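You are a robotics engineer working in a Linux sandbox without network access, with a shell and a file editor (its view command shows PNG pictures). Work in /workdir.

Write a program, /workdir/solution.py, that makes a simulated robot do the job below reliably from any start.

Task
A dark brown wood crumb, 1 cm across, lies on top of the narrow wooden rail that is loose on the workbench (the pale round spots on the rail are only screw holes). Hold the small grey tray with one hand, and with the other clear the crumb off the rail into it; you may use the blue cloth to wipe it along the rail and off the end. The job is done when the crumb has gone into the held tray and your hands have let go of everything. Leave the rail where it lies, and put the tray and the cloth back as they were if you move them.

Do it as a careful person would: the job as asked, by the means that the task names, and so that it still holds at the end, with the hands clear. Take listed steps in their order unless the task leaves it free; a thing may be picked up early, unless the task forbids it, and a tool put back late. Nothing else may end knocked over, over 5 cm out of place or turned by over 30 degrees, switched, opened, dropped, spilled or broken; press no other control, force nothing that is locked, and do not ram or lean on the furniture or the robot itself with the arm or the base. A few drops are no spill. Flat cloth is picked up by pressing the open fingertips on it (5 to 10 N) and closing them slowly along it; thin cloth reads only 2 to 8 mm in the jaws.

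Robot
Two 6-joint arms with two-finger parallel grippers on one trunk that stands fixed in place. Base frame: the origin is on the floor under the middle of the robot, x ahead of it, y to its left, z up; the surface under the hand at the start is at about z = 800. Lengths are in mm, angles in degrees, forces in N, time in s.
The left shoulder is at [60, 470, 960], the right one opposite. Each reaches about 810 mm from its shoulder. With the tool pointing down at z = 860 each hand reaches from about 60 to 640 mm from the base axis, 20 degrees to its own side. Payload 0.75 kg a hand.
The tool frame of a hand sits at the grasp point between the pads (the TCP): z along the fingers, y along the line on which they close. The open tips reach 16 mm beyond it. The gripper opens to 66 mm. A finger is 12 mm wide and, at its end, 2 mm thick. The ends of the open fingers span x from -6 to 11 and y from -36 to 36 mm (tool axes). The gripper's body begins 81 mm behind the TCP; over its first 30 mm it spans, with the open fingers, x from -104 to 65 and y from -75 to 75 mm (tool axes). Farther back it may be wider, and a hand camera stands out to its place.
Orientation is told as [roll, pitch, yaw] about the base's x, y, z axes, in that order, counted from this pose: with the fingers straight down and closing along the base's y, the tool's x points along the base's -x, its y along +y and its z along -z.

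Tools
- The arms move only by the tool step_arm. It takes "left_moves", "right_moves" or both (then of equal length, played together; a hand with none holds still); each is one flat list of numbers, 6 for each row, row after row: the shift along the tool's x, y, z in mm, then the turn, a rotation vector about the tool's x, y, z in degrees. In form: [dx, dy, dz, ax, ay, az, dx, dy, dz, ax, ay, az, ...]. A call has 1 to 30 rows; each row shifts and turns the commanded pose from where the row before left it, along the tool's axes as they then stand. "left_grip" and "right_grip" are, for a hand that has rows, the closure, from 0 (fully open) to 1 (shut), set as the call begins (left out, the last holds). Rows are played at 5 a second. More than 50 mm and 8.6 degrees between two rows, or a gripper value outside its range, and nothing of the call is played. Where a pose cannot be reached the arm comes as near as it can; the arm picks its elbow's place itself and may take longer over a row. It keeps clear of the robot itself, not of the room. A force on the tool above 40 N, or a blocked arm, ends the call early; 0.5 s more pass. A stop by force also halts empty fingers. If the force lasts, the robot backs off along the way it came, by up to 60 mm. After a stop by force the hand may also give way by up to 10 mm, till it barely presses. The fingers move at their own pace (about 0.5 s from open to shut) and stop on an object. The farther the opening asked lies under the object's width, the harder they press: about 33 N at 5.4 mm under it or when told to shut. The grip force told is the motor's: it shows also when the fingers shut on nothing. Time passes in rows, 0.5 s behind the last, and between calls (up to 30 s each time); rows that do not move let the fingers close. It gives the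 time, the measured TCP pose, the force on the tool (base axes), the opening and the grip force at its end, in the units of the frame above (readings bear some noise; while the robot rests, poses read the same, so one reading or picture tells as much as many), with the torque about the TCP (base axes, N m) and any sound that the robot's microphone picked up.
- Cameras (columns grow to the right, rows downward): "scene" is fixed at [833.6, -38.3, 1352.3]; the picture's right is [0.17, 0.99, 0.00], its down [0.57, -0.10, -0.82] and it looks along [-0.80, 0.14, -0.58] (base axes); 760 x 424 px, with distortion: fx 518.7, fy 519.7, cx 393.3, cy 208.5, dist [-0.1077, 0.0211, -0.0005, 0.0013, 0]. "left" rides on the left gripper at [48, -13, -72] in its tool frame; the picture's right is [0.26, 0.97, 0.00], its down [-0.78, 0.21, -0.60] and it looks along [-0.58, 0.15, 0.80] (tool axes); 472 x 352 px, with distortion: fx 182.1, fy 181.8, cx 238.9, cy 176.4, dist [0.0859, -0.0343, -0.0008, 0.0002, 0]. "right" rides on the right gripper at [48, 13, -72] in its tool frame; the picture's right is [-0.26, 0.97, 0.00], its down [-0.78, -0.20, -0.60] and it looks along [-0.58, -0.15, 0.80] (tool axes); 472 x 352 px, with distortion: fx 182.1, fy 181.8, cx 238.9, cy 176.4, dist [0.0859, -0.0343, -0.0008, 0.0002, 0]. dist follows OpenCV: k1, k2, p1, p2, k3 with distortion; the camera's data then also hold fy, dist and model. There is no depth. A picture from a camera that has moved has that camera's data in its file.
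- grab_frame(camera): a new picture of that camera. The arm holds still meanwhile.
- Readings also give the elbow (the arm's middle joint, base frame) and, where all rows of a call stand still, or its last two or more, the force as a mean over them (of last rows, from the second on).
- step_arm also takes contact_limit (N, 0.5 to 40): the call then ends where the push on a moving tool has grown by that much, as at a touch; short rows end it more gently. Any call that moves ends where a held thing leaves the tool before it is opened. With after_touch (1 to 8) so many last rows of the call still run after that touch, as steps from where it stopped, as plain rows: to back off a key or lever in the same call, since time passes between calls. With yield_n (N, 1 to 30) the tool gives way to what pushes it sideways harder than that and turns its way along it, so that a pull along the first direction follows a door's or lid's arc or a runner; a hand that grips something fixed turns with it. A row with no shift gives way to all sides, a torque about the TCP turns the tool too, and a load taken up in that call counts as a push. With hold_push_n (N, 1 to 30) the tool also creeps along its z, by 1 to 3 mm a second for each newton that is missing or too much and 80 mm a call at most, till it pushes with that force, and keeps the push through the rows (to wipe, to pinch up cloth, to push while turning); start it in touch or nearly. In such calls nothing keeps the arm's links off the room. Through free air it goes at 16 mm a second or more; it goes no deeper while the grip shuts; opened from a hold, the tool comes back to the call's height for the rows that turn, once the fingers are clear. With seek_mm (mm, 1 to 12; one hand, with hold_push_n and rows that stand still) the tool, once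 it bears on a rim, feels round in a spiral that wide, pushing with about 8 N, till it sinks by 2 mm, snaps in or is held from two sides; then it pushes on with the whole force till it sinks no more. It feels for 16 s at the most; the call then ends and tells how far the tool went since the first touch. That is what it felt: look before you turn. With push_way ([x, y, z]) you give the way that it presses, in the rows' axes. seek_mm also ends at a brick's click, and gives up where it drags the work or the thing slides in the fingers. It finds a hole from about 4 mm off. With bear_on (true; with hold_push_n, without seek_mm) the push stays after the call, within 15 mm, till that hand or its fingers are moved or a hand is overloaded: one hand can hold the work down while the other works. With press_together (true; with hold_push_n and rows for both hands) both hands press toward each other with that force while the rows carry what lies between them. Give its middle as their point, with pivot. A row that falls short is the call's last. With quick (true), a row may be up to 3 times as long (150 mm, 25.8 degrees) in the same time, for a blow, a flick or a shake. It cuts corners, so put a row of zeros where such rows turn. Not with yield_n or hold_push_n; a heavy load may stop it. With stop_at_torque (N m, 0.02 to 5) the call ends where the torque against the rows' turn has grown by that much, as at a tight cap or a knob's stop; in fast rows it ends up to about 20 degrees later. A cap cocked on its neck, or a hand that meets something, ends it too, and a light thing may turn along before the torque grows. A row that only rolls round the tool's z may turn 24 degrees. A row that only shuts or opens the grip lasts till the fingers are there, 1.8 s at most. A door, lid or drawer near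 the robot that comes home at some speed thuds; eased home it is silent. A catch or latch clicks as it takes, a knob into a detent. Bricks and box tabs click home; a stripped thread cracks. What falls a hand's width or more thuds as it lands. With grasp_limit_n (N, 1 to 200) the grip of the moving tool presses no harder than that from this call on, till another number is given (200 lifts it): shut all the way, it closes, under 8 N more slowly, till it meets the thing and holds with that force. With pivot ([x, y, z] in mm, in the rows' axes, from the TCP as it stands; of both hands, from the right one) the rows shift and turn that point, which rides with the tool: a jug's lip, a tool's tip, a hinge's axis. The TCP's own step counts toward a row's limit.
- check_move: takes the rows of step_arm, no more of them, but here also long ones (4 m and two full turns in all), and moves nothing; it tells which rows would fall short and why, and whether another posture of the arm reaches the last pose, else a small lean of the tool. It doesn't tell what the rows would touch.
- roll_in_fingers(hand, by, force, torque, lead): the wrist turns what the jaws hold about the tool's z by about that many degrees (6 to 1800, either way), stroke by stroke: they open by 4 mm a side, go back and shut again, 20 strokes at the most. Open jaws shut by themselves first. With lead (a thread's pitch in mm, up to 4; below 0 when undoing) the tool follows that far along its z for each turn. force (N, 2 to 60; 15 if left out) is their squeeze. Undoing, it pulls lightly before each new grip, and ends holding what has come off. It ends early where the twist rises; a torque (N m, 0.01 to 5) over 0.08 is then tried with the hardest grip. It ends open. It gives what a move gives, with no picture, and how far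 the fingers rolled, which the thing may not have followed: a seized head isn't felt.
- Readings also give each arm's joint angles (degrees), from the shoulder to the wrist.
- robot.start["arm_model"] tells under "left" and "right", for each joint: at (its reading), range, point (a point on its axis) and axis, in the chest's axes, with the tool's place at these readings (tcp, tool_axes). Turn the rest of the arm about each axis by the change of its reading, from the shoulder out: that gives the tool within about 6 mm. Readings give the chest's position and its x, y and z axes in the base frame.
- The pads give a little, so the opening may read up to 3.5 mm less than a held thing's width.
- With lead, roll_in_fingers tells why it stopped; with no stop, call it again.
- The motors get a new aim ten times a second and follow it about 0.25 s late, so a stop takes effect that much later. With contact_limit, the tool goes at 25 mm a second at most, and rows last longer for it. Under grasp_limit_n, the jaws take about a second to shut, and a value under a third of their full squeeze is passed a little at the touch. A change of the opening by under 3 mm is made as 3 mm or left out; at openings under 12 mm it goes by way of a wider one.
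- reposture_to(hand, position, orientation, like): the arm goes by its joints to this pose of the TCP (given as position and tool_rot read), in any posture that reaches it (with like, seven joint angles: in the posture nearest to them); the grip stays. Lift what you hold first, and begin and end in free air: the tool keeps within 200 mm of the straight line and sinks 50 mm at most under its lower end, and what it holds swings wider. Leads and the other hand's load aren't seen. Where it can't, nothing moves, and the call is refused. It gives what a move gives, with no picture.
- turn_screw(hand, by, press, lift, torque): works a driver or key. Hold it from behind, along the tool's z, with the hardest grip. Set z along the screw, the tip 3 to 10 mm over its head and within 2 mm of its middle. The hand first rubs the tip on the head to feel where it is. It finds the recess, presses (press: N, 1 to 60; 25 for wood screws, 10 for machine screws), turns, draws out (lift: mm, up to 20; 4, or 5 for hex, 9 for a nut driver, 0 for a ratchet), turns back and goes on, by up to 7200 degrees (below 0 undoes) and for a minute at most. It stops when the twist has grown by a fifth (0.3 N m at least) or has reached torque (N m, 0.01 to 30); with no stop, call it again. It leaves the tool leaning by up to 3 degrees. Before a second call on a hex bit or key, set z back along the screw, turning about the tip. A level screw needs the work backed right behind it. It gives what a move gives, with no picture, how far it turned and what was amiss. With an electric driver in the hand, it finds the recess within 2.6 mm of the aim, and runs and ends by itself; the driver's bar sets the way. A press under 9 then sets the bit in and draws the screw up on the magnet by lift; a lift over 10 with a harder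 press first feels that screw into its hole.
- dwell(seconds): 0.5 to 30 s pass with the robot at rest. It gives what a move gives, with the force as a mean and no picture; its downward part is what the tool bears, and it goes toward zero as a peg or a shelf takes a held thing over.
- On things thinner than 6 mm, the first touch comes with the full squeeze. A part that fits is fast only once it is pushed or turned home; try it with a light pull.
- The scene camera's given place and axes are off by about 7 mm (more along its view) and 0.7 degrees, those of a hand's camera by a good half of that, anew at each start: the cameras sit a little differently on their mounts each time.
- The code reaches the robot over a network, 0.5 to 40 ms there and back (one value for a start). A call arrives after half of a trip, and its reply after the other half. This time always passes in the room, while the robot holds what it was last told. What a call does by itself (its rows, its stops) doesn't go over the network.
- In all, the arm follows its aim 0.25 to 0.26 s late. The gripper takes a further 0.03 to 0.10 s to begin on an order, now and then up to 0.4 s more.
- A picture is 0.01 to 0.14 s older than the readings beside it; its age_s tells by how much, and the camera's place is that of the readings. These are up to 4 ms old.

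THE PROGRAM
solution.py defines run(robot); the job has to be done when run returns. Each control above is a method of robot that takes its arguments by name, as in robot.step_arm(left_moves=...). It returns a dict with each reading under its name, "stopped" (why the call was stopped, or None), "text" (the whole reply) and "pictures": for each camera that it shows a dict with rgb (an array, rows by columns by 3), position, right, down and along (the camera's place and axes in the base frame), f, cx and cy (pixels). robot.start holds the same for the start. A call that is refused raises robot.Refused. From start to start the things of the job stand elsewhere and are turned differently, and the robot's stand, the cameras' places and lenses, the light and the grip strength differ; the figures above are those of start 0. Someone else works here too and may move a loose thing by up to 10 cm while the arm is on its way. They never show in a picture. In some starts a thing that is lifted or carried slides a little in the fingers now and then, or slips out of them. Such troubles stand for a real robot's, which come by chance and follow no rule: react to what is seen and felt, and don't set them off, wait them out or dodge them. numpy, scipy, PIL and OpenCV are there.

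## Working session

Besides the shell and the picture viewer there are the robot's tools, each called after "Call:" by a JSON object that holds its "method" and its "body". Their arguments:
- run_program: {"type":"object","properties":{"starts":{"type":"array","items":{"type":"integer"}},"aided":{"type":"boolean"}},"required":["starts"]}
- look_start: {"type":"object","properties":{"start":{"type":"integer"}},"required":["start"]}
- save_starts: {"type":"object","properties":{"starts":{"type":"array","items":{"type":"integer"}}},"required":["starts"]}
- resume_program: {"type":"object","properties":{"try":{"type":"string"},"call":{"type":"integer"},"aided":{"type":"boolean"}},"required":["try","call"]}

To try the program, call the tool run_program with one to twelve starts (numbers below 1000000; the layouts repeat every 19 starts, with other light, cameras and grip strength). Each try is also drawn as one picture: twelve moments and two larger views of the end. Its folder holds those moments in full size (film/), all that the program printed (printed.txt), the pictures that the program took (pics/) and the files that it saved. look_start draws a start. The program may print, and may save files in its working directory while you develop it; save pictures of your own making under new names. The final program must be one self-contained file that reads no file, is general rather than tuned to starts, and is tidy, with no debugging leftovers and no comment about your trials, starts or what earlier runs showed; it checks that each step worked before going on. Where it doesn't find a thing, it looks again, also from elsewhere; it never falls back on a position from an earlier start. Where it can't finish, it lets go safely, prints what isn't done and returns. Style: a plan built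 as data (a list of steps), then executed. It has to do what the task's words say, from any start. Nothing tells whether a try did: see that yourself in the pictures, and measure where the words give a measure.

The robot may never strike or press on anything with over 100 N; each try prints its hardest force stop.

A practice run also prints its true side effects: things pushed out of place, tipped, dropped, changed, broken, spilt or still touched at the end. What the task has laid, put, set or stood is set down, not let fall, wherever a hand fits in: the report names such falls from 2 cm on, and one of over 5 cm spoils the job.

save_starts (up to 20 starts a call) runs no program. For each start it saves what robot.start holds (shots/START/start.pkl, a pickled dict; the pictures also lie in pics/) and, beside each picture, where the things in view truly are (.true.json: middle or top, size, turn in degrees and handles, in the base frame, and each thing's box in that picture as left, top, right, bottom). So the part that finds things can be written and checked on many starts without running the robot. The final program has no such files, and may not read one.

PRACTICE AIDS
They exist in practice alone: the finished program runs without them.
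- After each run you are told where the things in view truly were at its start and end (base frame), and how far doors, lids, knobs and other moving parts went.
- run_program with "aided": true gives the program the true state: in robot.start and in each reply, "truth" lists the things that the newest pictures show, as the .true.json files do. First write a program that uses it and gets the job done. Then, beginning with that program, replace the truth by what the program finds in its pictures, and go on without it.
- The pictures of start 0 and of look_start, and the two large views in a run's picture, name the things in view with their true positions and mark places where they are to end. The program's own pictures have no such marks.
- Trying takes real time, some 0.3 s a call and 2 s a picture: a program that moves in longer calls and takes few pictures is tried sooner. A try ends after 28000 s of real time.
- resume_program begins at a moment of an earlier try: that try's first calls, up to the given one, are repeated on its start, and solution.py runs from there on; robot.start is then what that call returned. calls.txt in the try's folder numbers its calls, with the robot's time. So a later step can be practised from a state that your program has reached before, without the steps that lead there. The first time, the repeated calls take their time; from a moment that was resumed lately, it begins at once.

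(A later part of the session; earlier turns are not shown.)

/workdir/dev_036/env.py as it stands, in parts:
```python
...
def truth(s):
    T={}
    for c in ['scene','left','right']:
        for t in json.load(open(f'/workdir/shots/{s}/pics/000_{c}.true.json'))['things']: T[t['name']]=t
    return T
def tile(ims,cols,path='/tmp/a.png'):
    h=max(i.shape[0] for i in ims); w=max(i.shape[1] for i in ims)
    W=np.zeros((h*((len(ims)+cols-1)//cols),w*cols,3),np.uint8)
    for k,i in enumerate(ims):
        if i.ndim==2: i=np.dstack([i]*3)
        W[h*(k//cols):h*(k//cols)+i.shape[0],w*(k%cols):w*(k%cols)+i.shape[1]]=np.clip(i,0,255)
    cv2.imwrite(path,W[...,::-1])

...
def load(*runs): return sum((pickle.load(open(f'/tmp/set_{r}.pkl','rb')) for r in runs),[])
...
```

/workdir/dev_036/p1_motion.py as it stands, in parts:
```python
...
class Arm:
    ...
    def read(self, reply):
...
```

```bash
cd /workdir; sed -n 380,740p dev/p4_job.py; cat build.sh; cat dev/startpos.py; cat dev/env.py
```

```text
    def come_down(self, pose_for):
        """Bring the right hand down to `pose_for(crumb)` in two looks. Returns the lower one's picture."""
        self.right.move(pose_for(self.crumb).shifted(UP * 55), pace=18.0)
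        before, self.crumb = self.crumb, self.spot_crumb(self.look_at_rail(), self.crumb)
        if self.crumb is None or abs(self.crumb[2] - before[2]) > RAIL[2] / 2:
            self.lose_crumb(before, "the crumb is not where it was seen")
        if apart(self.crumb, before) > 30:
            raise Setback("the crumb has moved")
        for _ in range(2):
            self.right.move(pose_for(self.crumb).shifted(UP * 18), pace=10.0)
            view = self.right_eye.look()
            before, self.crumb = self.crumb, self.crumb_near(view, self.crumb, 11.0)
            if "crumb fallen" not in self.facts:
                self.rail = rail_beside(view, self.rail.shifted(self.crumb - before), self.crumb)
                log('ACROSS %.1f' % self.rail.local(self.crumb)[1])
                if abs(self.rail.local(self.crumb)[1]) > RAIL[1] / 2 - 1.0:
                    self.lose_crumb(before, "the dark spot is not on the rail's top")
            if abs(wrap(pose_for(self.crumb).heading - self.right.goal.heading)) < 10:
                break
        self.right.glide(pose_for(self.crumb).p + UP * 14 - self.right.goal.p)
        self.right.touch_down(36.0)
        return view

    def slide(self, edge, point, ways, height):
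        """Slide the fingertips' point `edge` up to `point`, along the level `ways` only, and keep it down at `height`."""
        for _ in range(5):
            tip = self.right.pose.at(edge)
            miss, lift = sum(along * ((point - tip) @ along) for along in ways), max(tip[2] - height - 0.3, 0.0)
            log('slide', miss, '%.1f' % (tip[2] - height))
            if np.linalg.norm(miss) < 1.2 and lift < 0.6:
                break
            self.right.glide(miss * 0.85 - UP * lift)

    def line_up(self, crumb, edge, aside, height):
        """Bring `edge` in line with the crumb. Returns the crumb's place, which is looked at anew after a longer slide."""
        for _ in range(3):
            miss = (crumb - self.right.pose.at(edge)) @ aside
            self.slide(edge, crumb, [aside], height)
            if abs(miss) < 4.0:
                break
            crumb = self.crumb_near(self.right_eye.look(), crumb, 9.0, may_be_hidden=True)
        return crumb

    # -- the steps

    def find_rail(self):
        """Look for the rail's left end from afar, and make sure of it from nearby."""
        for lookout in RIGHT_LOOKOUTS:
            self.right.move(lookout)
            self.rail = from_afar = find_rail(self.right_eye.look())
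            if from_afar and from_afar.end_seen and self.right.ease(over_rail(from_afar, 90, 0, 100)) > 0:
                self.look_from(90, 0, 100)
                if self.rail is not from_afar:
                    return self.facts.add("rail found")
        raise Setback("the rail's end is not to be seen")

    def find_tray(self):
        self.make_room()
        self.left.rise(90.0)
        if self.left.width < OPEN - 5:
            self.left.grip(OPEN)
        for lookout in LEFT_LOOKOUTS:
            self.left.move(lookout)
            tray = search_tray(self.left_eye.look())
            if tray:
                self.left.move(Pose(tray.p + [0, 85, 150], leaning(-90, 32)))
                view = self.left_eye.look()
                tray = locate_tray(view, tray)
            if tray:
                flipped = self.facing is not None and abs(wrap(tray.heading - self.facing)) > 90
                self.tray = Pose(tray.p, tray.R @ turn(UP * (180 if flipped else 0)))
                self.facing, self.cloth = self.tray.heading, self.tray.local(cloth_round(view, tray.p, 130.0))
                touching = self.cloth[(np.abs(self.cloth[:, :2]) < TRAY[:2] / 2 + 5.5).all(1)]
                if len(touching) and not self.home:
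                    self.catch = touching.mean(0)
                    self.facts.add("tray caught")
                return self.facts.add("tray found")
        raise Setback("the tray is not to be seen")

    def take_tray(self):
        self.facts.discard("tray found")
        grip = choose_grip(self.left, self.tray, self.home or self.tray, self.rail, self.cloth)
        for distance, leeway in ((130, 35.0), (55, 15.0), (0, 9.0)):
            self.left.move(backed_off(self.tray @ grip, distance), pace=20.0 if distance else 7.0)
            view = self.left_eye.look()
            tray = locate_tray(view, self.tray) if distance else fit_tray(view, self.tray, (8, 8, 4, 1.5, 1.5, 8))[0]
            self.follow_tray(tray, grip.p, leeway)
            if self.left.width > TRAY_JAWS + 5:
                self.left.grip(TRAY_JAWS)
        self.home = self.home or self.tray
        self.left.grip(0.0, wait=5)
        self.in_hand = grip.inverse()
        self.facts |= {"tray found", "tray held"}
        self.left.move(self.left.pose.shifted(UP * TRAY_LIFT), pace=4.0)
        self.check_tray_held()

    def set_tray_down(self):
        """Level the tray and let go of it, right where it is."""
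        self.make_room()
        self.leave_rail_end()
        level = self.tray.R @ turn(UP * (self.held_tray.heading - self.tray.heading))
        self.move_tray(Pose(self.held_tray.p + UP * 6, level), 4.0)
        self.release_tray()

    def bring_tray(self):
        """A tray that is caught on the cloth stays over its place, since it would drag the cloth along."""
        if "tray caught" in self.facts:
            self.carry_tray(tethered_pose(self.home, self.in_hand.inverse(), self.rail, self.catch))
        else:
            self.carry_tray(waiting_pose(self.tray, self.in_hand.inverse(), self.rail))
        self.facts.add("tray brought")

    def move_tray_aside(self):
        self.right.rise(110.0)
        self.move_tray(self.held_tray.shifted(way(self.rail.heading) * (50.0 if "tray aside" in self.facts else 85.0)), 8.0)
        self.facts.discard("tray brought")
        self.facts.add("tray aside")
        if "crumb found" not in self.facts or not self.crumb_by_tray():
            self.facts.discard("tray in the way")
        self.check_tray_held()

    def find_crumb(self):
        for lookout in self.crumb_lookouts():
            view = self.look_from(*lookout)
            self.crumb = self.spot_crumb(view)
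            if (self.crumb is None or "crumb touched" in self.facts) and lookout[0] < 60 and "tray aside" not in self.facts:
                self.look_into_tray(view)
            if "crumb in tray" in self.facts:
                return
            if self.crumb is not None and self.crumb[2] > self.rail.end[2]:
                self.facts.discard("tray aside")
                return self.facts.add("crumb found")
            if self.crumb is not None and "tray down" not in self.facts:
                if self.crumb_by_tray():
                    self.facts.add("tray in the way")
                return self.facts.update({"crumb found", "crumb fallen"})
            if "tray down" in self.facts and (self.crumb is not None or lookout[0] > 100):
                self.facts.discard("tray brought")
                raise Setback("the crumb is neither on the rail nor in the tray")
        self.specks = []
        if "tray aside" in self.facts:
            self.facts -= {"tray aside", "tray in the way"}
        else:
            self.facts.add("tray in the way")
        raise Setback("the crumb is not to be seen")

    def set_tray_to_end(self):
        """The right camera sees both the rail's end and the tray, and so guides the left hand."""
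        view = self.look_from(*next(self.dock_lookouts))
        self.facts.discard("tray brought")
        for _ in range(4):
            gap, across, twist = self.mouth_by_rail(view)
            mouth = self.held_tray @ self.mouth
            level = (self.tray @ self.mouth).R @ turn(UP * wrap(mouth.heading - twist - (self.tray @ self.mouth).heading))
            goal = mouth.p - way(self.rail.heading) * (gap - 16.0) - way(self.rail.heading + 90) * across
            goal = Pose(np.r_[goal[:2], (self.tray @ self.mouth).p[2] + 14.0], level @ turn([0, TRAY_PITCH, 0]))
            if apart(goal.p, mouth.p) < 7 and np.linalg.norm(turn_of(goal.R.T @ mouth.R)) < 3:
                break
            self.move_tray(goal @ self.mouth.inverse(), 6.0)
            self.check_tray_held()
            view = self.look_at_rail()
        else:
            raise Setback("the tray does not line up with the rail")
        self.facts.add("tray down")
        self.left.touch_down(56.0)
        for _ in range(3):
            gap, across, _ = self.mouth_by_rail(self.look_at_rail())
            sideways = np.clip(across, -gap / 2, gap / 2) if gap > 5 else 0.0
            if gap > 0.5:
                self.left.glide(-way(self.rail.heading) * min(gap + 1.0, 25.0) - way(self.rail.heading + 90) * sideways)
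            if gap < 5:
                self.check_tray_held()
                return self.facts.update({"tray brought", "tray at the end"})
        raise Setback("the tray does not come up to the rail's end")

    def sweep_crumb(self):
        """A few short pushes toward the rail's end, with a look before each. The last goes over the end."""
        self.right.rise(75.0)
        self.right.grip(SWEEP_JAWS)
        view = self.come_down(lambda crumb: behind_crumb(self.right, crumb, self.rail))
        ahead, aside = way(self.right.goal.heading - 90), way(self.right.goal.heading)
        steer, touch = wrap(self.right.goal.heading - 90 - self.rail.heading), self.right.pose.at(BLADE)[2]
        expected, view = view.slide_to(self.crumb, touch + 1.2), self.right_eye.look()
        crumb = self.crumb_near(view, expected, 11.0)
        rail = rail_beside(view, self.rail.shifted(crumb - self.crumb), crumb)
        self.facts.add("crumb touched")
        for pushes in range(3):
            back, across = rail.local(crumb)
            log('TOUCH', crumb - self.right.pose.at(BLADE), 'steer %.0f back %.1f across %.1f' % (steer, back, across))
            push = PUSH if abs(steer) < 15 and abs(across) < 4.5 else SHORT_PUSH
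            drift = np.tan(np.radians(steer))
            last = back < push + 12 and abs(across + back * drift) < 8
            if pushes and not last and abs(across + push * drift) > max(4.0, abs(across) - 1.0):
                break
            crumb = self.line_up(crumb, BLADE, aside, touch)
            self.check_tray_held()
            run_up = (crumb - self.right.pose.at(BLADE)) @ ahead
            if last:
                self.facts.discard("crumb found")
                self.right.glide(ahead * (run_up + back + FOLLOW_THROUGH), pace=12.0)
                break
            self.right.glide(ahead * (run_up + push), pace=5.0)
            self.right.glide(-ahead * 9.0)
            self.crumb = crumb + ahead * push - rail.end + self.rail.end
            view = self.right_eye.look()
            crumb = self.crumb_near(view, crumb + ahead * push, 14.0)
            rail = rail_beside(view, rail, crumb)
            self.crumb = crumb - rail.end + self.rail.end
        self.right.move(self.right.pose.shifted(UP * 25), pace=6.0)
        if "crumb found" not in self.facts:
            self.look_into_tray(self.right_eye.look())

    def pinch_crumb(self):
        """Touch down short of the crumb, slide the fingertips to either side of it, and close them gently."""
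        self.right.rise(75.0)
        self.right.grip(PINCH_JAWS)
        R, ahead = choose_pinch(self.right, self.crumb, self.rail, self.left.pose)
        view = self.come_down(lambda crumb: round_crumb(crumb, R).shifted(-ahead * SLIDE_IN))
        touch = self.right.pose.p[2]
        crumb = self.crumb_near(self.right_eye.look(), view.slide_to(self.crumb, touch + 1.2), 8.0, may_be_hidden=True)
        crumb = self.line_up(crumb, np.zeros(3), R[:, 1], touch)
        self.facts.add("crumb touched")
        self.slide(np.zeros(3), round_crumb(crumb, R).p, [ahead, R[:, 1]], touch)
        log('PINCH %.1f' % (self.right.pose.p[2] - touch), 'miss', (round_crumb(crumb, R).p - self.right.pose.p) @ R, self.right_eye.look() and '')
        for _ in range(3):
            self.right.grip(0.0, force=5.0, wait=6)
            if self.right.width < 10.0:
                break
            self.right.glide(UP * 1.0, turn_back=False)
        if not 1.5 < self.right.width < 10.0:
            self.right.grip(PINCH_JAWS)
            self.lose_crumb(self.crumb, "the fingers have missed the crumb")
        self.right.grip(0.0, force=2.0)
        self.facts.add("crumb held")
        self.right.move(self.right.pose.shifted(UP * 12), pace=3.0)
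        self.right.rise(CARRY_HEIGHT)
        if "tray aside" in self.facts:
            self.right.move(Pose(self.rail.at(20, 0, CARRY_HEIGHT - RAIL[2]), leaning(self.rail.heading, 26)), pace=10.0)
            self.facts -= {"tray aside", "tray in the way"}

    def set_crumb_in_tray(self):
        """Carry the crumb low to the tray's mouth, look, and reach in."""
        mouth = (self.held_tray @ self.mouth).shifted(self.skew)
        R = choose_drop(self.right, mouth, self.left.pose, self.rail)
        if R is None:
            self.facts -= {"tray caught", "tray brought"}
            raise Setback("the right hand does not get into the tray")
        self.right.rise(CARRY_HEIGHT)
        self.right.move(Pose(np.r_[mouth.at([20.0, 0.0, 0.0])[:2], BENCH_Z + CARRY_HEIGHT + 8.0], R), pace=12.0)
        mouth = self.sight_mouth(self.right_eye.look())
        self.measure_hold()
        for up in (34.0, 0.0):
            self.check_crumb_held()
            self.right.move(Pose(mouth.at(DROP) + UP * up, R), pace=6.0)
        self.right.grip(15.0)
        self.facts -= CRUMB_FACTS
        self.right.move(backed_off(self.right.pose, 60).shifted(UP * 15), pace=8.0)
        self.look_into_tray(self.right_eye.look())

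    def put_tray_back(self):
        self.make_room()
        self.carry_tray(self.home.shifted(UP * TRAY_LIFT))
        self.move_tray(self.home.shifted(UP * 10), 3.0)
        self.release_tray()
        self.check_tray_home(self.left_eye.look(), 15.0)
        self.facts.add("tray back")

    def check_crumb(self):
        self.left.rise(70.0)
        self.left.grip(OPEN)
        for heading in (-90, -125, -55):
            lookout = Pose(self.home.p - way(heading) * 70 + UP * 100, leaning(heading, 28))
            if self.left.ease(lookout) > 0:
                self.left.move(lookout)
                view = self.left_eye.look()
                if crumb_in_tray(view, self.check_tray_home(view, 28.0)):
                    return self.facts.add("crumb seen")
        self.facts -= {"crumb in tray", "tray back"}
        raise Setback("the crumb does not show in the tray")

    def clear_hands(self):
        for arm in (self.right, self.left):
            arm.rise(170.0)
            arm.grip(OPEN)
        self.facts.add("hands clear")

    def take_stock(self):
        """After a setback: find out what the hands still hold."""
        reply = self.robot.dwell(seconds=0.5)
        self.left.read(reply)
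        self.right.read(reply)
        for fact, check in (("crumb held", self.check_crumb_held), ("tray held", self.measure_hold)):
            try:
                if fact in self.facts:
                    check()
            except self.setbacks as setback:
                print("Setback:", setback)

    def let_go(self):
        """Give up safely: set down what is held, and lift the hands."""
        def set_crumb_down():
            self.right.move(Pose(self.rail.at(60, 0, 20), leaning(self.rail.heading - 5, 14)), pace=8.0)
            self.right.touch_down(36.0)

        def lift(arm):
            arm.grip(max(arm.width, TRAY_JAWS))
            arm.rise(170.0)

        for fact, action in (("crumb held", set_crumb_down), (None, lambda: lift(self.right)), ("tray held", self.put_tray_back),
                             ("tray held", self.release_tray), (None, lambda: lift(self.left))):
            try:
                if fact is None or fact in self.facts:
                    action()
            except self.setbacks as setback:
                print("Setback:", setback)


# A step is due when all the facts under `given` hold and none under `unless`. The first step that is due
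# is done next, so after a setback the plan goes on from wherever the checks have put it.
Step = namedtuple("Step", "name action given unless tries")
PLAN = [
    Step("find the rail", Job.find_rail, [], ["rail found"], 2),
    Step("set the slid tray down", Job.set_tray_down, ["tray slid"], [], 8),
    Step("find the tray", Job.find_tray, [], ["tray found", "tray back"], 12),
    Step("take hold of the tray", Job.take_tray, [], ["tray held", "tray back"], 12),
    Step("bring the tray to the rail", Job.bring_tray, [], ["tray brought", "tray aside", "crumb in tray"], 14),
    Step("move the tray out of the way", Job.move_tray_aside, ["tray in the way"], [], 6),
    Step("find the crumb", Job.find_crumb, [], ["crumb found", "crumb in tray"], 12),
    Step("pick up the fallen crumb", Job.pinch_crumb, ["crumb fallen"], ["crumb held"], 10),
    Step("pick the crumb off the rail", Job.pinch_crumb, ["tray caught", "crumb found"], ["crumb held"], 10),
    Step("set the crumb in the tray", Job.set_crumb_in_tray, ["crumb held"], [], 8),
    Step("hold the tray against the rail's end", Job.set_tray_to_end, [], ["tray at the end", "crumb in tray"], 8),
    Step("sweep the crumb into the tray", Job.sweep_crumb, [], ["crumb in tray"], 15),
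    Step("put the tray back", Job.put_tray_back, [], ["tray back"], 8),
    Step("see that the crumb is still in the tray", Job.check_crumb, [], ["crumb seen"], 4),
    Step("clear the hands", Job.clear_hands, [], ["hands clear"], 3),
]
GOALS = {"crumb in tray": "The crumb is not in the tray.", "tray back": "The tray is not known to be back in its place."}


def run(robot):
    job, tried = Job(robot), Counter()
    while True:
        due = [step for step in PLAN if job.facts.issuperset(step.given) and job.facts.isdisjoint(step.unless)]
        if not due:
            print("Done: the crumb is in the tray, and the tray is back in its place.")
            return
        step = due[0]
        tried[step.name] += 1
        if tried[step.name] > step.tries:
            job.let_go()
            print("Not done: could not %s." % step.name, *[lack for fact, lack in GOALS.items() if fact not in job.facts])
            return
        log('STEP', step.name)
        try:
            step.action(job)
        except job.setbacks as setback:
            log('SETBACK', setback)
            print("Setback (%s): %s" % (step.name, setback))
            job.take_stock()
#!/bin/bash
cd /workdir
if [ "$1" = final ]; then cat dev/p[1-4]*.py | grep -vE '^\s*(log|keep)\(' > solution.py
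else cat dev/p[0-4]*.py > solution.py; fi
python3 -m py_compile solution.py && rm -rf __pycache__ && wc -l solution.py
import json,glob,pickle,numpy as np,os
np.set_printoptions(suppress=True,linewidth=200,precision=0)
seen={}
for d in glob.glob('/workdir/runs/*_start*')+glob.glob('/workdir/shots/*'):
    s=int(d.split('start')[-1].split('/')[-1])
    try: seen[s]=[json.load(open(f'{d}/pics/000_{h}.json')) for h in('left','right')]
    except Exception as e: pass
P=np.array([[j['position'] for j in v] for v in seen.values()]); print(len(P))
for h in (0,1): print(np.percentile(P[:,h],[0,5,25,50,75,95,100],axis=0).T)
for s,p in sorted(zip(seen,P.tolist())):
    if abs(p[0][1])>330 or abs(p[1][1])>330: print(s,s%19,np.array(p).ravel())
import sys, glob, json, os
for f in ('p0_debug','p1_motion','p2_camera','p3_vision','p4_job'): exec(open(f'/workdir/dev/{f}.py').read())
def start_view(s, side):
    d=pickle.load(open(f'/workdir/shots/{s}/start.pkl','rb'))
    v=View(d['pictures'][side])
    if side=='scene': return v,None,None
    R=Rotation.from_euler('xyz',d[side+'_tool_rot'],degrees=True).as_matrix()@np.diag([-1.,1,-1])
    return v,np.array(d[side+'_position'])+R@TIP,R
def truth(s):
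    T={}
    for c in ['scene','left','right']:
        for t in json.load(open(f'/workdir/shots/{s}/pics/000_{c}.true.json'))['things']: T[t['name']]=t
    return T
def tile(ims,cols,path='/tmp/a.png'):
    h=max(i.shape[0] for i in ims); w=max(i.shape[1] for i in ims)
    W=np.zeros((h*((len(ims)+cols-1)//cols),w*cols,3),np.uint8)
    for k,i in enumerate(ims):
        if i.ndim==2: i=np.dstack([i]*3)
        W[h*(k//cols):h*(k//cols)+i.shape[0],w*(k%cols):w*(k%cols)+i.shape[1]]=np.clip(i,0,255)
    cv2.imwrite(path,W[...,::-1])

def log(*a): LOG.append(a)
LOG=[]
def keep(*a): pass
class Fake:
    def __init__(s,start): s.start=start; s.q=[]
    def grab_frame(s,camera): return {'pictures':{camera:s.q.pop()}}
def rig(s):
    rb=Fake(pickle.load(open(f'/workdir/shots/{s}/start.pkl','rb')))
    return {h:HandCamera(Arm(rb,h)) for h in('left','right')}
def feed(cam,d):
    cam.arm.robot.q.append(d['pic']); cam.arm.width=d['width']; return cam.look()
def show(v,pts=(),sc=1,crop=None,mask=True):
    im=cv2.resize(np.clip(v.rgb*1.3,0,255),None,fx=sc,fy=sc,interpolation=cv2.INTER_CUBIC).clip(0,255).astype(np.uint8)
    if mask: cv2.drawContours(im,cv2.findContours(cv2.resize(v.free,None,fx=sc,fy=sc,interpolation=0),cv2.RETR_LIST,cv2.CHAIN_APPROX_NONE)[0],-1,(0,255,255),1)
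    for P,col,r in pts:
        for u in v.project(np.atleast_2d(P)):
            cv2.circle(im,tuple(np.round(((u+.5)*sc-.5)*16).astype(int).tolist()),max(r*16,8),col,1,cv2.LINE_AA,4)
    if crop: im=im[int(crop[1]*sc):int(crop[3]*sc),int(crop[0]*sc):int(crop[2]*sc)]
    return im
def load(*runs): return sum((pickle.load(open(f'/tmp/set_{r}.pkl','rb')) for r in runs),[])
def view_of(e):
    v=View(e['pic']); v.origin=e['origin']; v.free=np.unpackbits(e['free'])[:v.free.size].reshape(v.free.shape); v.hand=Pose(*e['hand']); v.width=e['width']; return v
```

```bash
cd /workdir; python3 - <<'E'
exec(open('dev/env.py').read())
for s in (306,310):
    d=pickle.load(open(f'shots/{s}/start.pkl','rb'))
    print(s,{k:v for k,v in d.items() if k not in('pictures','arm_model','text')})
    print({n:(t.get('centre'),t.get('size')) for n,t in truth(s).items()})
print(d['arm_model'])
ims=[]
for s in (306,310):
    d=pickle.load(open(f'shots/{s}/start.pkl','rb'))
    for c in ('scene','left'): ims.append(d['pictures'][c]['rgb'])
tile(ims,2)
E
```

```text
306 {'stopped': None, 't': 0.0, 'left_position': [228.3, 791.2, 1174.4], 'left_tool_rot': [0.0, 0.1, -0.2], 'left_ft_force': [0.2, 0.4, -0.4], 'left_moment': [-0.05, 0.01, -0.01], 'left_gripper_width': 66.0, 'left_gripper_force': 0.2, 'left_joint angles': [-62.3, 5.6, 0.0, 60.6, -0.2, 113.9, -62.6], 'left_elbow': [100.9, 547.9, 1253.1], 'right_position': [331.9, -122.3, 1018.2], 'right_tool_rot': [-0.5, 0.4, 0.1], 'right_ft_force': [0.2, -0.2, 0.2], 'right_moment': [0.01, -0.05, 0.01], 'right_gripper_width': 66.0, 'right_gripper_force': 0.1, 'right_joint angles': [52.0, 16.9, 0.0, 75.4, 0.0, 88.4, 51.8], 'right_elbow': [149.0, -357.0, 1229.9], 'chest position': [-0.1, -0.0, 960.0], 'chest axes': [[1.0, 0.0, 0.0], [0.0, 1.0, 0.0], [0.0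, 0.0, 1.0]]}
{'screw tray': ([526.0, 69.0, 816.0], [130.0, 90.0, 32.0]), 'bung chip': ([420.0, -80.0, 840.0], [9.0, 6.0, 5.0]), 'aft toe rail': ([420.0, -350.0, 819.0], [641.0, 32.0, 38.0]), 'flat pry bar': ([625.0, -181.0, 812.0], [298.0, 40.0, 24.0]), 'spare pack release button': ([473.0, -440.0, 825.0], None), 'battery pack': ([530.0, -440.0, 822.0], [114.0, 76.0, 44.0]), 'toe rail screw': ([688.0, 12.0, 807.0], [10.0, 10.0, 48.0])}
310 {'stopped': None, 't': 0.0, 'left_position': [244.2, 899.0, 1014.5], 'left_tool_rot': [-0.2, 0.0, 0.0], 'left_ft_force': [-0.7, -1.3, -1.1], 'left_moment': [0.04, 0.05, 0.01], 'left_gripper_width': 66.1, 'left_gripper_force': 0.1, 'left_joint angles': [-66.8, 21.9, 0.0, 68.4, 0.0, 89.8, -66.9], 'left_elbow': [126.2, 624.2, 1216.0], 'right_position': [341.1, -92.4, 1016.8], 'right_tool_rot': [-0.6, 0.5, 0.2], 'right_ft_force': [-0.7, -0.2, -0.8], 'right_moment': [0.02, -0.01, 0.01], 'right_gripper_width': 66.1, 'right_gripper_force': 0.1, 'right_joint angles': [53.3, 23.4, 0.0, 65.7, 0.0, 91.8, 53.1], 'right_elbow': [163.9, -331.2, 1211.8], 'chest position': [-0.0, -0.0, 960.0], 'chest axes': [[1.0, 0.0, 0.0], [0.0, 1.0, 0.0], [0.0, 0.0, 1.0]]}
{'screw tray': ([567.0, 106.0, 816.0], [130.0, 90.0, 32.0]), 'aft toe rail': ([470.0, -300.0, 819.0], [641.0, 32.0, 38.0]), 'flat pry bar': ([675.0, -131.0, 812.0], [298.0, 40.0, 24.0]), 'battery pack': ([580.0, -390.0, 822.0], [114.0, 76.0, 44.0])}
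{'left': {'at': [-66.78, 21.93, 0.01, 68.42, 0.05, 89.82, -66.88], 'range': [[-175.0, 175.0], [-104.0, 70.0], [0.0, 0.0], [2.0, 178.0], [-175.0, 175.0], [-105.0, 126.0], [-175.0, 175.0]], 'point': [[60.0, 470.0, -48.1], [60.0, 470.0, 0.0], [60.0, 470.0, 0.0], [125.9, 623.8, 256.0], [204.8, 807.6, 254.8], [244.2, 899.5, 254.2], [244.2, 899.1, 149.5]], 'axis': [[0.0, 0.0, -1.0], [-0.919, 0.3942, 0.0], [0.0, 0.0, 0.0], [-0.919, 0.3942, 0.0], [-0.3942, -0.919, 0.0061], [-0.919, 0.3942, -0.0008], [0.0004, 0.003, 1.0]], 'slides': [False, False, False, False, False, False, False], 'tcp': [244.2, 898.9, 54.5], 'tool_axes': [[-1.0, 0.0008, -0.0004], [0.0008, 1.0, -0.003], [0.0004, -0.003, -1.0]]}, 'right': {'at': [53.33, 23.41, 0.0, 65.67, 0.05, 91.77, 53.09], 'range': [[-175.0, 175.0], [-104.0, 70.0], [0.0, 0.0], [2.0, 178.0], [-175.0, 175.0], [-105.0, 126.0], [-175.0, 175.0]], 'point': [[60.0, -470.0, -48.0], [60.0, -470.0, 0.0], [60.0, -470.0, 0.0], [163.8, -330.6, 251.7], [283.2, -170.2, 254.9], [342.9, -90.0, 256.5], [342.0, -91.2, 151.8]], 'axis': [[0.0, 0.0, 1.0], [-0.8021, 0.5972, 0.0], [0.0, 0.0, 0.0], [-0.8021, 0.5972, 0.0], [0.5971, 0.802, 0.0162], [-0.8021, 0.5972, 0.0008], [-0.0094, -0.0113, -0.9999]], 'slides': [False, False, False, False, False, False, False], 'tcp': [341.1, -92.2, 56.8], 'tool_axes': [[-1.0, -0.0034, 0.0087], [-0.0035, 0.9999, -0.0113], [-0.0086, -0.0113, -0.9999]]}}
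```

View /tmp/a.png

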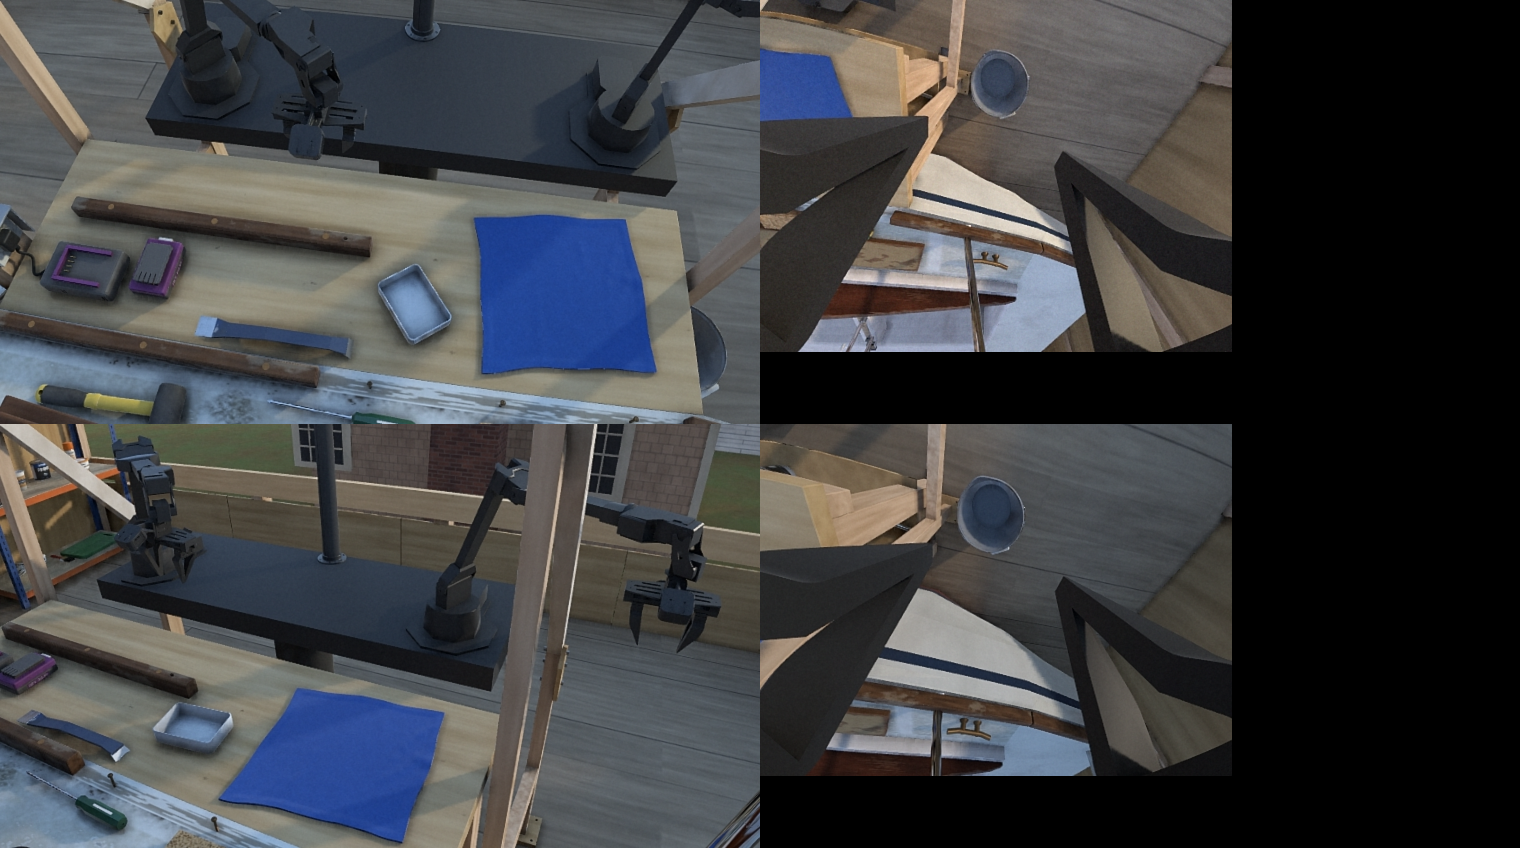

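```bash
cd /workdir; ls runs/038_start306 runs/038_start306/film | head -40; head -c 2500 runs/038_start306/calls.txt; echo; echo; head -c 2500 runs/038_start310/calls.txt
```

```text
runs/038_start306:
calls.txt
film
film.png
pics
printed.txt
solution.py

runs/038_start306/film:
00_0s.png
01_7s.png
02_7s.png
03_12s.png
04_17s.png
05_17s.png
06_22s.png
07_22s.png
08_28s.png
09_33s.png
10_33s.png
11_38s.png
1 4.9 s step_arm
2 5.0 s grab_frame
3 6.8 s step_arm
4 6.8 s grab_frame
5 8.6 s step_arm
6 10.0 s step_arm
7 11.0 s dwell
8 12.1 s step_arm
9 13.1 s dwell
10 14.1 s step_arm
11 15.2 s dwell
12 16.2 s step_arm
13 17.2 s dwell
14 18.2 s step_arm
15 19.2 s dwell
16 20.3 s step_arm
17 21.3 s dwell
18 22.4 s step_arm
19 23.4 s dwell
20 24.5 s step_arm
21 25.5 s dwell
22 26.5 s step_arm
23 27.6 s dwell
24 28.6 s step_arm
25 29.6 s dwell
26 30.7 s step_arm
27 31.7 s dwell
28 32.7 s step_arm
29 33.8 s dwell
30 34.7 s step_arm
31 36.6 s step_arm
32 37.5 s step_arm


1 4.9 s step_arm
2 4.9 s grab_frame
3 7.7 s step_arm
4 7.7 s grab_frame
5 9.7 s step_arm
6 11.5 s step_arm
7 12.6 s dwell
8 13.9 s step_arm
9 15.0 s dwell
10 16.2 s step_arm
11 17.3 s dwell
12 18.3 s step_arm
13 19.3 s dwell
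14 20.4 s step_arm
15 21.4 s dwell
16 22.4 s step_arm
17 23.4 s dwell
18 24.5 s step_arm
19 25.6 s dwell
20 26.6 s step_arm
21 27.6 s dwell
22 28.6 s step_arm
23 29.6 s dwell
24 30.6 s step_arm
25 31.6 s dwell
26 32.7 s step_arm
27 33.7 s dwell
28 34.7 s step_arm
29 35.7 s dwell
```

```bash
cd /workdir; python3 - <<'E'
exec(open('dev/env.py').read())
from PIL import Image
ims=[np.array(Image.open(f'runs/038_start{s}/film/'+sorted(os.listdir(f'runs/038_start{s}/film'))[k]).convert('RGB')) for s in (306,310) for k in (0,3)]
print([i.shape for i in ims])
tile(ims,2)
E
```

```text
[(400, 640, 3), (400, 640, 3), (400, 640, 3), (400, 640, 3)]
```

View /tmp/a.png

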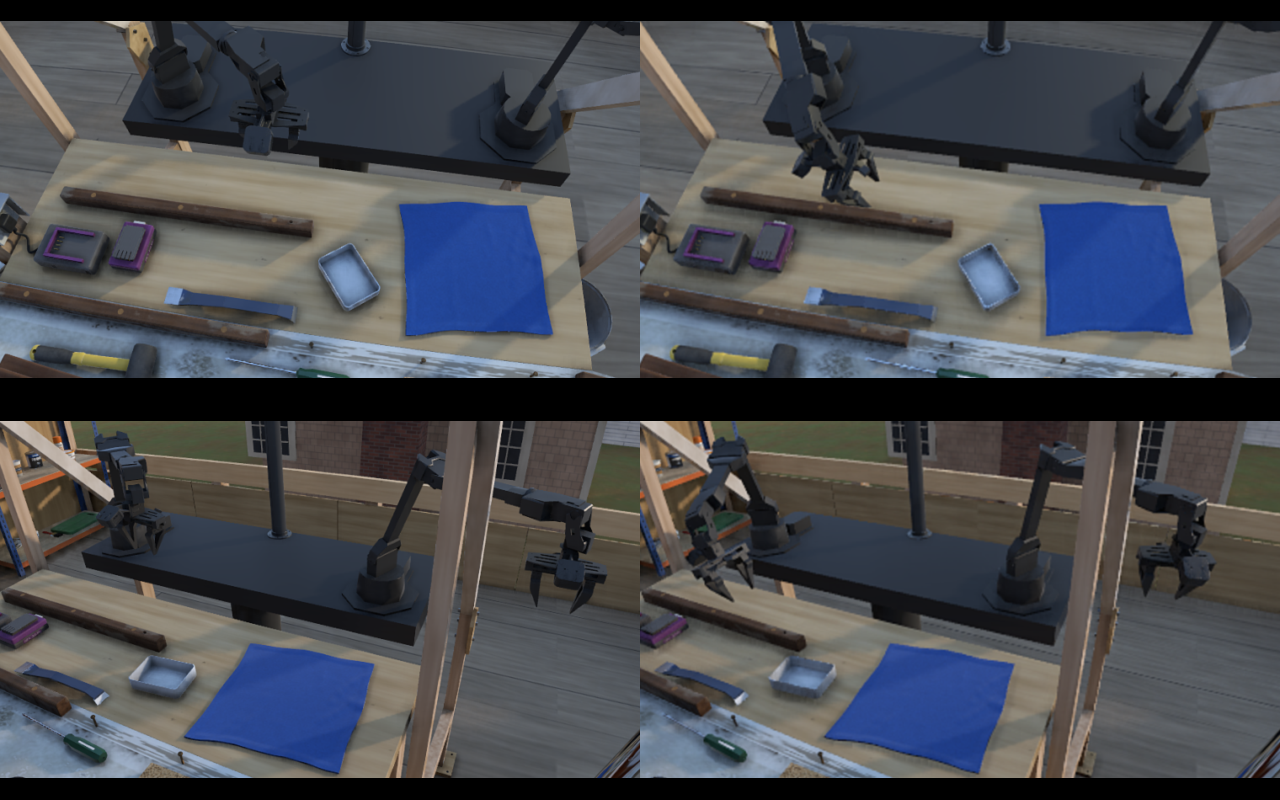

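```bash
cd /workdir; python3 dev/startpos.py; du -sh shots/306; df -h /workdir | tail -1
```

```text
123
[[ 180.  216.  253.  269.  310.  335.  374.]
 [  75.  112.  160.  184.  210.  260.  887.]
 [1086. 1090. 1120. 1145. 1171. 1203. 1246.]]
[[ 212.  222.  233.  285.  295.  302.  327.]
 [-172. -115.  -92.  -71.  -54.  -33.  -27.]
 [1088. 1088. 1089. 1113. 1136. 1157. 1168.]]
202 12 [ 316.  332. 1137.  303.  -35. 1088.]
306 2 [ 180.  778. 1246.  285. -108. 1090.]
310 6 [ 196.  887. 1086.  293.  -79. 1089.]
2.8M	shots/306
/dev/vda        252G  7.2G   75G   9% /
```

Call:
{"method": "save_starts", "body": {"starts": [420,421,422,423,424,425,426,427,428,429,430,431,432,433,434,435,436,437,438,439]}}

```text
shots/420: start.pkl, pics/000_scene.true.json, pics/000_right.true.json, pics/000_left.true.json
shots/421: start.pkl, pics/000_scene.true.json, pics/000_right.true.json, pics/000_left.true.json
shots/422: start.pkl, pics/000_scene.true.json, pics/000_right.true.json, pics/000_left.true.json
shots/423: start.pkl, pics/000_scene.true.json, pics/000_right.true.json, pics/000_left.true.json
shots/424: start.pkl, pics/000_scene.true.json, pics/000_right.true.json, pics/000_left.true.json
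shots/425: start.pkl, pics/000_scene.true.json, pics/000_right.true.json, pics/000_left.true.json
shots/426: start.pkl, pics/000_scene.true.json, pics/000_right.true.json, pics/000_left.true.json
shots/427: start.pkl, pics/000_scene.true.json, pics/000_right.true.json, pics/000_left.true.json
shots/428: start.pkl, pics/000_scene.true.json, pics/000_right.true.json, pics/000_left.true.json
shots/429: start.pkl, pics/000_scene.true.json, pics/000_right.true.json, pics/000_left.true.json
shots/430: start.pkl, pics/000_scene.true.json, pics/000_right.true.json, pics/000_left.true.json
shots/431: start.pkl, pics/000_scene.true.json, pics/000_right.true.json, pics/000_left.true.json
shots/432: start.pkl, pics/000_scene.true.json, pics/000_right.true.json, pics/000_left.true.json
shots/433: start.pkl, pics/000_scene.true.json, pics/000_right.true.json, pics/000_left.true.json
shots/434: start.pkl, pics/000_scene.true.json, pics/000_right.true.json, pics/000_left.true.json
shots/435: start.pkl, pics/000_scene.true.json, pics/000_right.true.json, pics/000_left.true.json
shots/436: start.pkl, pics/000_scene.true.json, pics/000_right.true.json, pics/000_left.true.json
shots/437: start.pkl, pics/000_scene.true.json, pics/000_right.true.json, pics/000_left.true.json
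shots/438: start.pkl, pics/000_scene.true.json, pics/000_right.true.json, pics/000_left.true.json
shots/439: start.pkl, pics/000_scene.true.json, pics/000_right.true.json, pics/000_left.true.json
```

Call:
{"method": "save_starts", "body": {"starts": [440,441,442,443,444,445,446,447,448,449,450,451,452,453,454,455,456,457,458,459]}}

```text
shots/440: start.pkl, pics/000_scene.true.json, pics/000_right.true.json, pics/000_left.true.json
shots/441: start.pkl, pics/000_scene.true.json, pics/000_right.true.json, pics/000_left.true.json
shots/442: start.pkl, pics/000_scene.true.json, pics/000_right.true.json, pics/000_left.true.json
shots/443: start.pkl, pics/000_scene.true.json, pics/000_right.true.json, pics/000_left.true.json
shots/444: start.pkl, pics/000_scene.true.json, pics/000_right.true.json, pics/000_left.true.json
shots/445: start.pkl, pics/000_scene.true.json, pics/000_right.true.json, pics/000_left.true.json
shots/446: start.pkl, pics/000_scene.true.json, pics/000_right.true.json, pics/000_left.true.json
shots/447: start.pkl, pics/000_scene.true.json, pics/000_right.true.json, pics/000_left.true.json
shots/448: start.pkl, pics/000_scene.true.json, pics/000_right.true.json, pics/000_left.true.json
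shots/449: start.pkl, pics/000_scene.true.json, pics/000_right.true.json, pics/000_left.true.json
shots/450: start.pkl, pics/000_scene.true.json, pics/000_right.true.json, pics/000_left.true.json
shots/451: start.pkl, pics/000_scene.true.json, pics/000_right.true.json, pics/000_left.true.json
shots/452: start.pkl, pics/000_scene.true.json, pics/000_right.true.json, pics/000_left.true.json
shots/453: start.pkl, pics/000_scene.true.json, pics/000_right.true.json, pics/000_left.true.json
shots/454: start.pkl, pics/000_scene.true.json, pics/000_right.true.json, pics/000_left.true.json
shots/455: start.pkl, pics/000_scene.true.json, pics/000_right.true.json, pics/000_left.true.json
shots/456: start.pkl, pics/000_scene.true.json, pics/000_right.true.json, pics/000_left.true.json
shots/457: start.pkl, pics/000_scene.true.json, pics/000_right.true.json, pics/000_left.true.json
shots/458: start.pkl, pics/000_scene.true.json, pics/000_right.true.json, pics/000_left.true.json
shots/459: start.pkl, pics/000_scene.true.json, pics/000_right.true.json, pics/000_left.true.json
```

Call:
{"method": "save_starts", "body": {"starts": [460,461,462,463,464,465,466,467,468,469,470,471,472,473,474,475,476,477,478,479]}}

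```text
shots/460: start.pkl, pics/000_scene.true.json, pics/000_right.true.json, pics/000_left.true.json
shots/461: start.pkl, pics/000_scene.true.json, pics/000_right.true.json, pics/000_left.true.json
shots/462: start.pkl, pics/000_scene.true.json, pics/000_right.true.json, pics/000_left.true.json
shots/463: start.pkl, pics/000_scene.true.json, pics/000_right.true.json, pics/000_left.true.json
shots/464: start.pkl, pics/000_scene.true.json, pics/000_right.true.json, pics/000_left.true.json
shots/465: start.pkl, pics/000_scene.true.json, pics/000_right.true.json, pics/000_left.true.json
shots/466: start.pkl, pics/000_scene.true.json, pics/000_right.true.json, pics/000_left.true.json
shots/467: start.pkl, pics/000_scene.true.json, pics/000_right.true.json, pics/000_left.true.json
shots/468: start.pkl, pics/000_scene.true.json, pics/000_right.true.json, pics/000_left.true.json
shots/469: start.pkl, pics/000_scene.true.json, pics/000_right.true.json, pics/000_left.true.json
shots/470: start.pkl, pics/000_scene.true.json, pics/000_right.true.json, pics/000_left.true.json
shots/471: start.pkl, pics/000_scene.true.json, pics/000_right.true.json, pics/000_left.true.json
shots/472: start.pkl, pics/000_scene.true.json, pics/000_right.true.json, pics/000_left.true.json
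shots/473: start.pkl, pics/000_scene.true.json, pics/000_right.true.json, pics/000_left.true.json
shots/474: start.pkl, pics/000_scene.true.json, pics/000_right.true.json, pics/000_left.true.json
shots/475: start.pkl, pics/000_scene.true.json, pics/000_right.true.json, pics/000_left.true.json
shots/476: start.pkl, pics/000_scene.true.json, pics/000_right.true.json, pics/000_left.true.json
shots/477: start.pkl, pics/000_scene.true.json, pics/000_right.true.json, pics/000_left.true.json
shots/478: start.pkl, pics/000_scene.true.json, pics/000_right.true.json, pics/000_left.true.json
shots/479: start.pkl, pics/000_scene.true.json, pics/000_right.true.json, pics/000_left.true.json
```

Call:
{"method": "save_starts", "body": {"starts": [480,481,482,483,484,485,486,487,488,489,490,491,492,493,494,495,496,497,498,499]}}

```text
shots/480: start.pkl, pics/000_scene.true.json, pics/000_right.true.json, pics/000_left.true.json
shots/481: start.pkl, pics/000_scene.true.json, pics/000_right.true.json, pics/000_left.true.json
shots/482: start.pkl, pics/000_scene.true.json, pics/000_right.true.json, pics/000_left.true.json
shots/483: start.pkl, pics/000_scene.true.json, pics/000_right.true.json, pics/000_left.true.json
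shots/484: start.pkl, pics/000_scene.true.json, pics/000_right.true.json, pics/000_left.true.json
shots/485: start.pkl, pics/000_scene.true.json, pics/000_right.true.json, pics/000_left.true.json
shots/486: start.pkl, pics/000_scene.true.json, pics/000_right.true.json, pics/000_left.true.json
shots/487: start.pkl, pics/000_scene.true.json, pics/000_right.true.json, pics/000_left.true.json
shots/488: start.pkl, pics/000_scene.true.json, pics/000_right.true.json, pics/000_left.true.json
shots/489: start.pkl, pics/000_scene.true.json, pics/000_right.true.json, pics/000_left.true.json
shots/490: start.pkl, pics/000_scene.true.json, pics/000_right.true.json, pics/000_left.true.json
shots/491: start.pkl, pics/000_scene.true.json, pics/000_right.true.json, pics/000_left.true.json
shots/492: start.pkl, pics/000_scene.true.json, pics/000_right.true.json, pics/000_left.true.json
shots/493: start.pkl, pics/000_scene.true.json, pics/000_right.true.json, pics/000_left.true.json
shots/494: start.pkl, pics/000_scene.true.json, pics/000_right.true.json, pics/000_left.true.json
shots/495: start.pkl, pics/000_scene.true.json, pics/000_right.true.json, pics/000_left.true.json
shots/496: start.pkl, pics/000_scene.true.json, pics/000_right.true.json, pics/000_left.true.json
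shots/497: start.pkl, pics/000_scene.true.json, pics/000_right.true.json, pics/000_left.true.json
shots/498: start.pkl, pics/000_scene.true.json, pics/000_right.true.json, pics/000_left.true.json
shots/499: start.pkl, pics/000_scene.true.json, pics/000_right.true.json, pics/000_left.true.json
```

Call:
{"method": "save_starts", "body": {"starts": [320,321,322,323,324,325,326,327,328,329,330,331,332,333,334,335,336,337,338,339]}}

```text
shots/320: start.pkl, pics/000_scene.true.json, pics/000_right.true.json, pics/000_left.true.json
shots/321: start.pkl, pics/000_scene.true.json, pics/000_right.true.json, pics/000_left.true.json
shots/322: start.pkl, pics/000_scene.true.json, pics/000_right.true.json, pics/000_left.true.json
shots/323: start.pkl, pics/000_scene.true.json, pics/000_right.true.json, pics/000_left.true.json
shots/324: start.pkl, pics/000_scene.true.json, pics/000_right.true.json, pics/000_left.true.json
shots/325: start.pkl, pics/000_scene.true.json, pics/000_right.true.json, pics/000_left.true.json
shots/326: start.pkl, pics/000_scene.true.json, pics/000_right.true.json, pics/000_left.true.json
shots/327: start.pkl, pics/000_scene.true.json, pics/000_right.true.json, pics/000_left.true.json
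shots/328: start.pkl, pics/000_scene.true.json, pics/000_right.true.json, pics/000_left.true.json
shots/329: start.pkl, pics/000_scene.true.json, pics/000_right.true.json, pics/000_left.true.json
shots/330: start.pkl, pics/000_scene.true.json, pics/000_right.true.json, pics/000_left.true.json
shots/331: start.pkl, pics/000_scene.true.json, pics/000_right.true.json, pics/000_left.true.json
shots/332: start.pkl, pics/000_scene.true.json, pics/000_right.true.json, pics/000_left.true.json
shots/333: start.pkl, pics/000_scene.true.json, pics/000_right.true.json, pics/000_left.true.json
shots/334: start.pkl, pics/000_scene.true.json, pics/000_right.true.json, pics/000_left.true.json
shots/335: start.pkl, pics/000_scene.true.json, pics/000_right.true.json, pics/000_left.true.json
shots/336: start.pkl, pics/000_scene.true.json, pics/000_right.true.json, pics/000_left.true.json
shots/337: start.pkl, pics/000_scene.true.json, pics/000_right.true.json, pics/000_left.true.json
shots/338: start.pkl, pics/000_scene.true.json, pics/000_right.true.json, pics/000_left.true.json
shots/339: start.pkl, pics/000_scene.true.json, pics/000_right.true.json, pics/000_left.true.json
```

Call:
{"method": "save_starts", "body": {"starts": [340,341,342,343,344,345,346,347,348,349,350,351,352,353,354,355,356,357,358,359]}}

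```text
shots/340: start.pkl, pics/000_scene.true.json, pics/000_right.true.json, pics/000_left.true.json
shots/341: start.pkl, pics/000_scene.true.json, pics/000_right.true.json, pics/000_left.true.json
shots/342: start.pkl, pics/000_scene.true.json, pics/000_right.true.json, pics/000_left.true.json
shots/343: start.pkl, pics/000_scene.true.json, pics/000_right.true.json, pics/000_left.true.json
shots/344: start.pkl, pics/000_scene.true.json, pics/000_right.true.json, pics/000_left.true.json
shots/345: start.pkl, pics/000_scene.true.json, pics/000_right.true.json, pics/000_left.true.json
shots/346: start.pkl, pics/000_scene.true.json, pics/000_right.true.json, pics/000_left.true.json
shots/347: start.pkl, pics/000_scene.true.json, pics/000_right.true.json, pics/000_left.true.json
shots/348: start.pkl, pics/000_scene.true.json, pics/000_right.true.json, pics/000_left.true.json
shots/349: start.pkl, pics/000_scene.true.json, pics/000_right.true.json, pics/000_left.true.json
shots/350: start.pkl, pics/000_scene.true.json, pics/000_right.true.json, pics/000_left.true.json
shots/351: start.pkl, pics/000_scene.true.json, pics/000_right.true.json, pics/000_left.true.json
shots/352: start.pkl, pics/000_scene.true.json, pics/000_right.true.json, pics/000_left.true.json
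shots/353: start.pkl, pics/000_scene.true.json, pics/000_right.true.json, pics/000_left.true.json
shots/354: start.pkl, pics/000_scene.true.json, pics/000_right.true.json, pics/000_left.true.json
shots/355: start.pkl, pics/000_scene.true.json, pics/000_right.true.json, pics/000_left.true.json
shots/356: start.pkl, pics/000_scene.true.json, pics/000_right.true.json, pics/000_left.true.json
shots/357: start.pkl, pics/000_scene.true.json, pics/000_right.true.json, pics/000_left.true.json
shots/358: start.pkl, pics/000_scene.true.json, pics/000_right.true.json, pics/000_left.true.json
shots/359: start.pkl, pics/000_scene.true.json, pics/000_right.true.json, pics/000_left.true.json
```

```bash
cd /workdir; python3 dev/startpos.py
```

```text
243
[[ 117.  221.  257.  273.  307.  328.  374.]
 [  75.  114.  158.  185.  216.  256.  887.]
 [1086. 1090. 1120. 1142. 1170. 1204. 1269.]]
[[ 212.  223.  234.  284.  296.  302.  327.]
 [-174. -119.  -93.  -70.  -53.  -34.  -19.]
 [1088. 1088. 1089. 1112. 1136. 1156. 1168.]]
202 12 [ 316.  332. 1137.  303.  -35. 1088.]
306 2 [ 180.  778. 1246.  285. -108. 1090.]
310 6 [ 196.  887. 1086.  293.  -79. 1089.]
348 6 [ 117.  700. 1269.  298.  -61. 1088.]
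```

```bash
cd /workdir; python3 - <<'E'
exec(open('dev/env.py').read())
rows=[]
for p in sorted(glob.glob('shots/*/start.pkl')):
    s=int(p.split('/')[1]); d=pickle.load(open(p,'rb'))
    rows.append([s,*d['left_position'],d['left_joint angles'][0],*d['right_position'],d['right_joint angles'][0],*d['pictures']['scene']['position']])
    if s in(348,): print({k:v for k,v in d.items() if k.startswith('left')})
rows=np.array(rows)
print(len(rows)); print(np.percentile(rows,[0,1,5,50,95,99,100],axis=0))
print(rows[rows[:,4]<28])
ims=[]
for s in (348,):
    d=pickle.load(open(f'shots/{s}/start.pkl','rb'))
    for c in ('scene','left'): ims.append(d['pictures'][c]['rgb'])
tile(ims,2)
E
```

```text
{'left_position': [165.7, 712.4, 1196.6], 'left_tool_rot': [-0.2, 0.0, 0.0], 'left_ft_force': [-0.3, -0.2, 1.0], 'left_moment': [0.04, 0.01, 0.02], 'left_gripper_width': 66.0, 'left_gripper_force': 0.0, 'left_joint angles': [-66.5, -12.2, 0.0, 76.4, 0.0, 116.0, -66.5], 'left_elbow': [57.8, 464.9, 1266.2]}
163
[[   0.   165.7  101.6 1014.5  -66.8  261.5 -188.1 1015.7   41.9 -255.7 -723.2 1303.7]
 [   1.6  238.2  113.8 1017.5  -63.9  264.5 -156.9 1015.8   50.5 -204.4 -515.  1317.5]
 [   8.1  265.9  124.5 1017.9   33.6  272.6 -134.8 1016.4   51.4 -144.1 -441.2 1338.3]
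 [ 418.   325.   199.8 1069.5   49.   331.7  -82.7 1038.3   54.6  767.2  102.5 1481.2]
 [ 490.9  372.1  262.6 1131.2   59.6  350.   -48.6 1083.5   61.6 1116.9  472.  1668.1]
 [ 497.4  381.1  742.3 1158.8   59.8  352.2  -35.9 1089.3   62.2 1180.2  585.4 1808.2]
 [ 499.   417.9  899.  1196.6   60.1  373.6  -32.4 1089.8   62.5 1274.   774.  1841.9]]
[[ 306.   228.3  791.2 1174.4  -62.3  331.9 -122.3 1018.2   52.   890.7   79.4 1771.7]
 [ 310.   244.2  899.  1014.5  -66.8  341.1  -92.4 1016.8   53.3 1143.6  774.  1521.5]
 [ 348.   165.7  712.4 1196.6  -66.5  345.4  -74.1 1016.7   54.2  579.7 -443.8 1518.2]]
```

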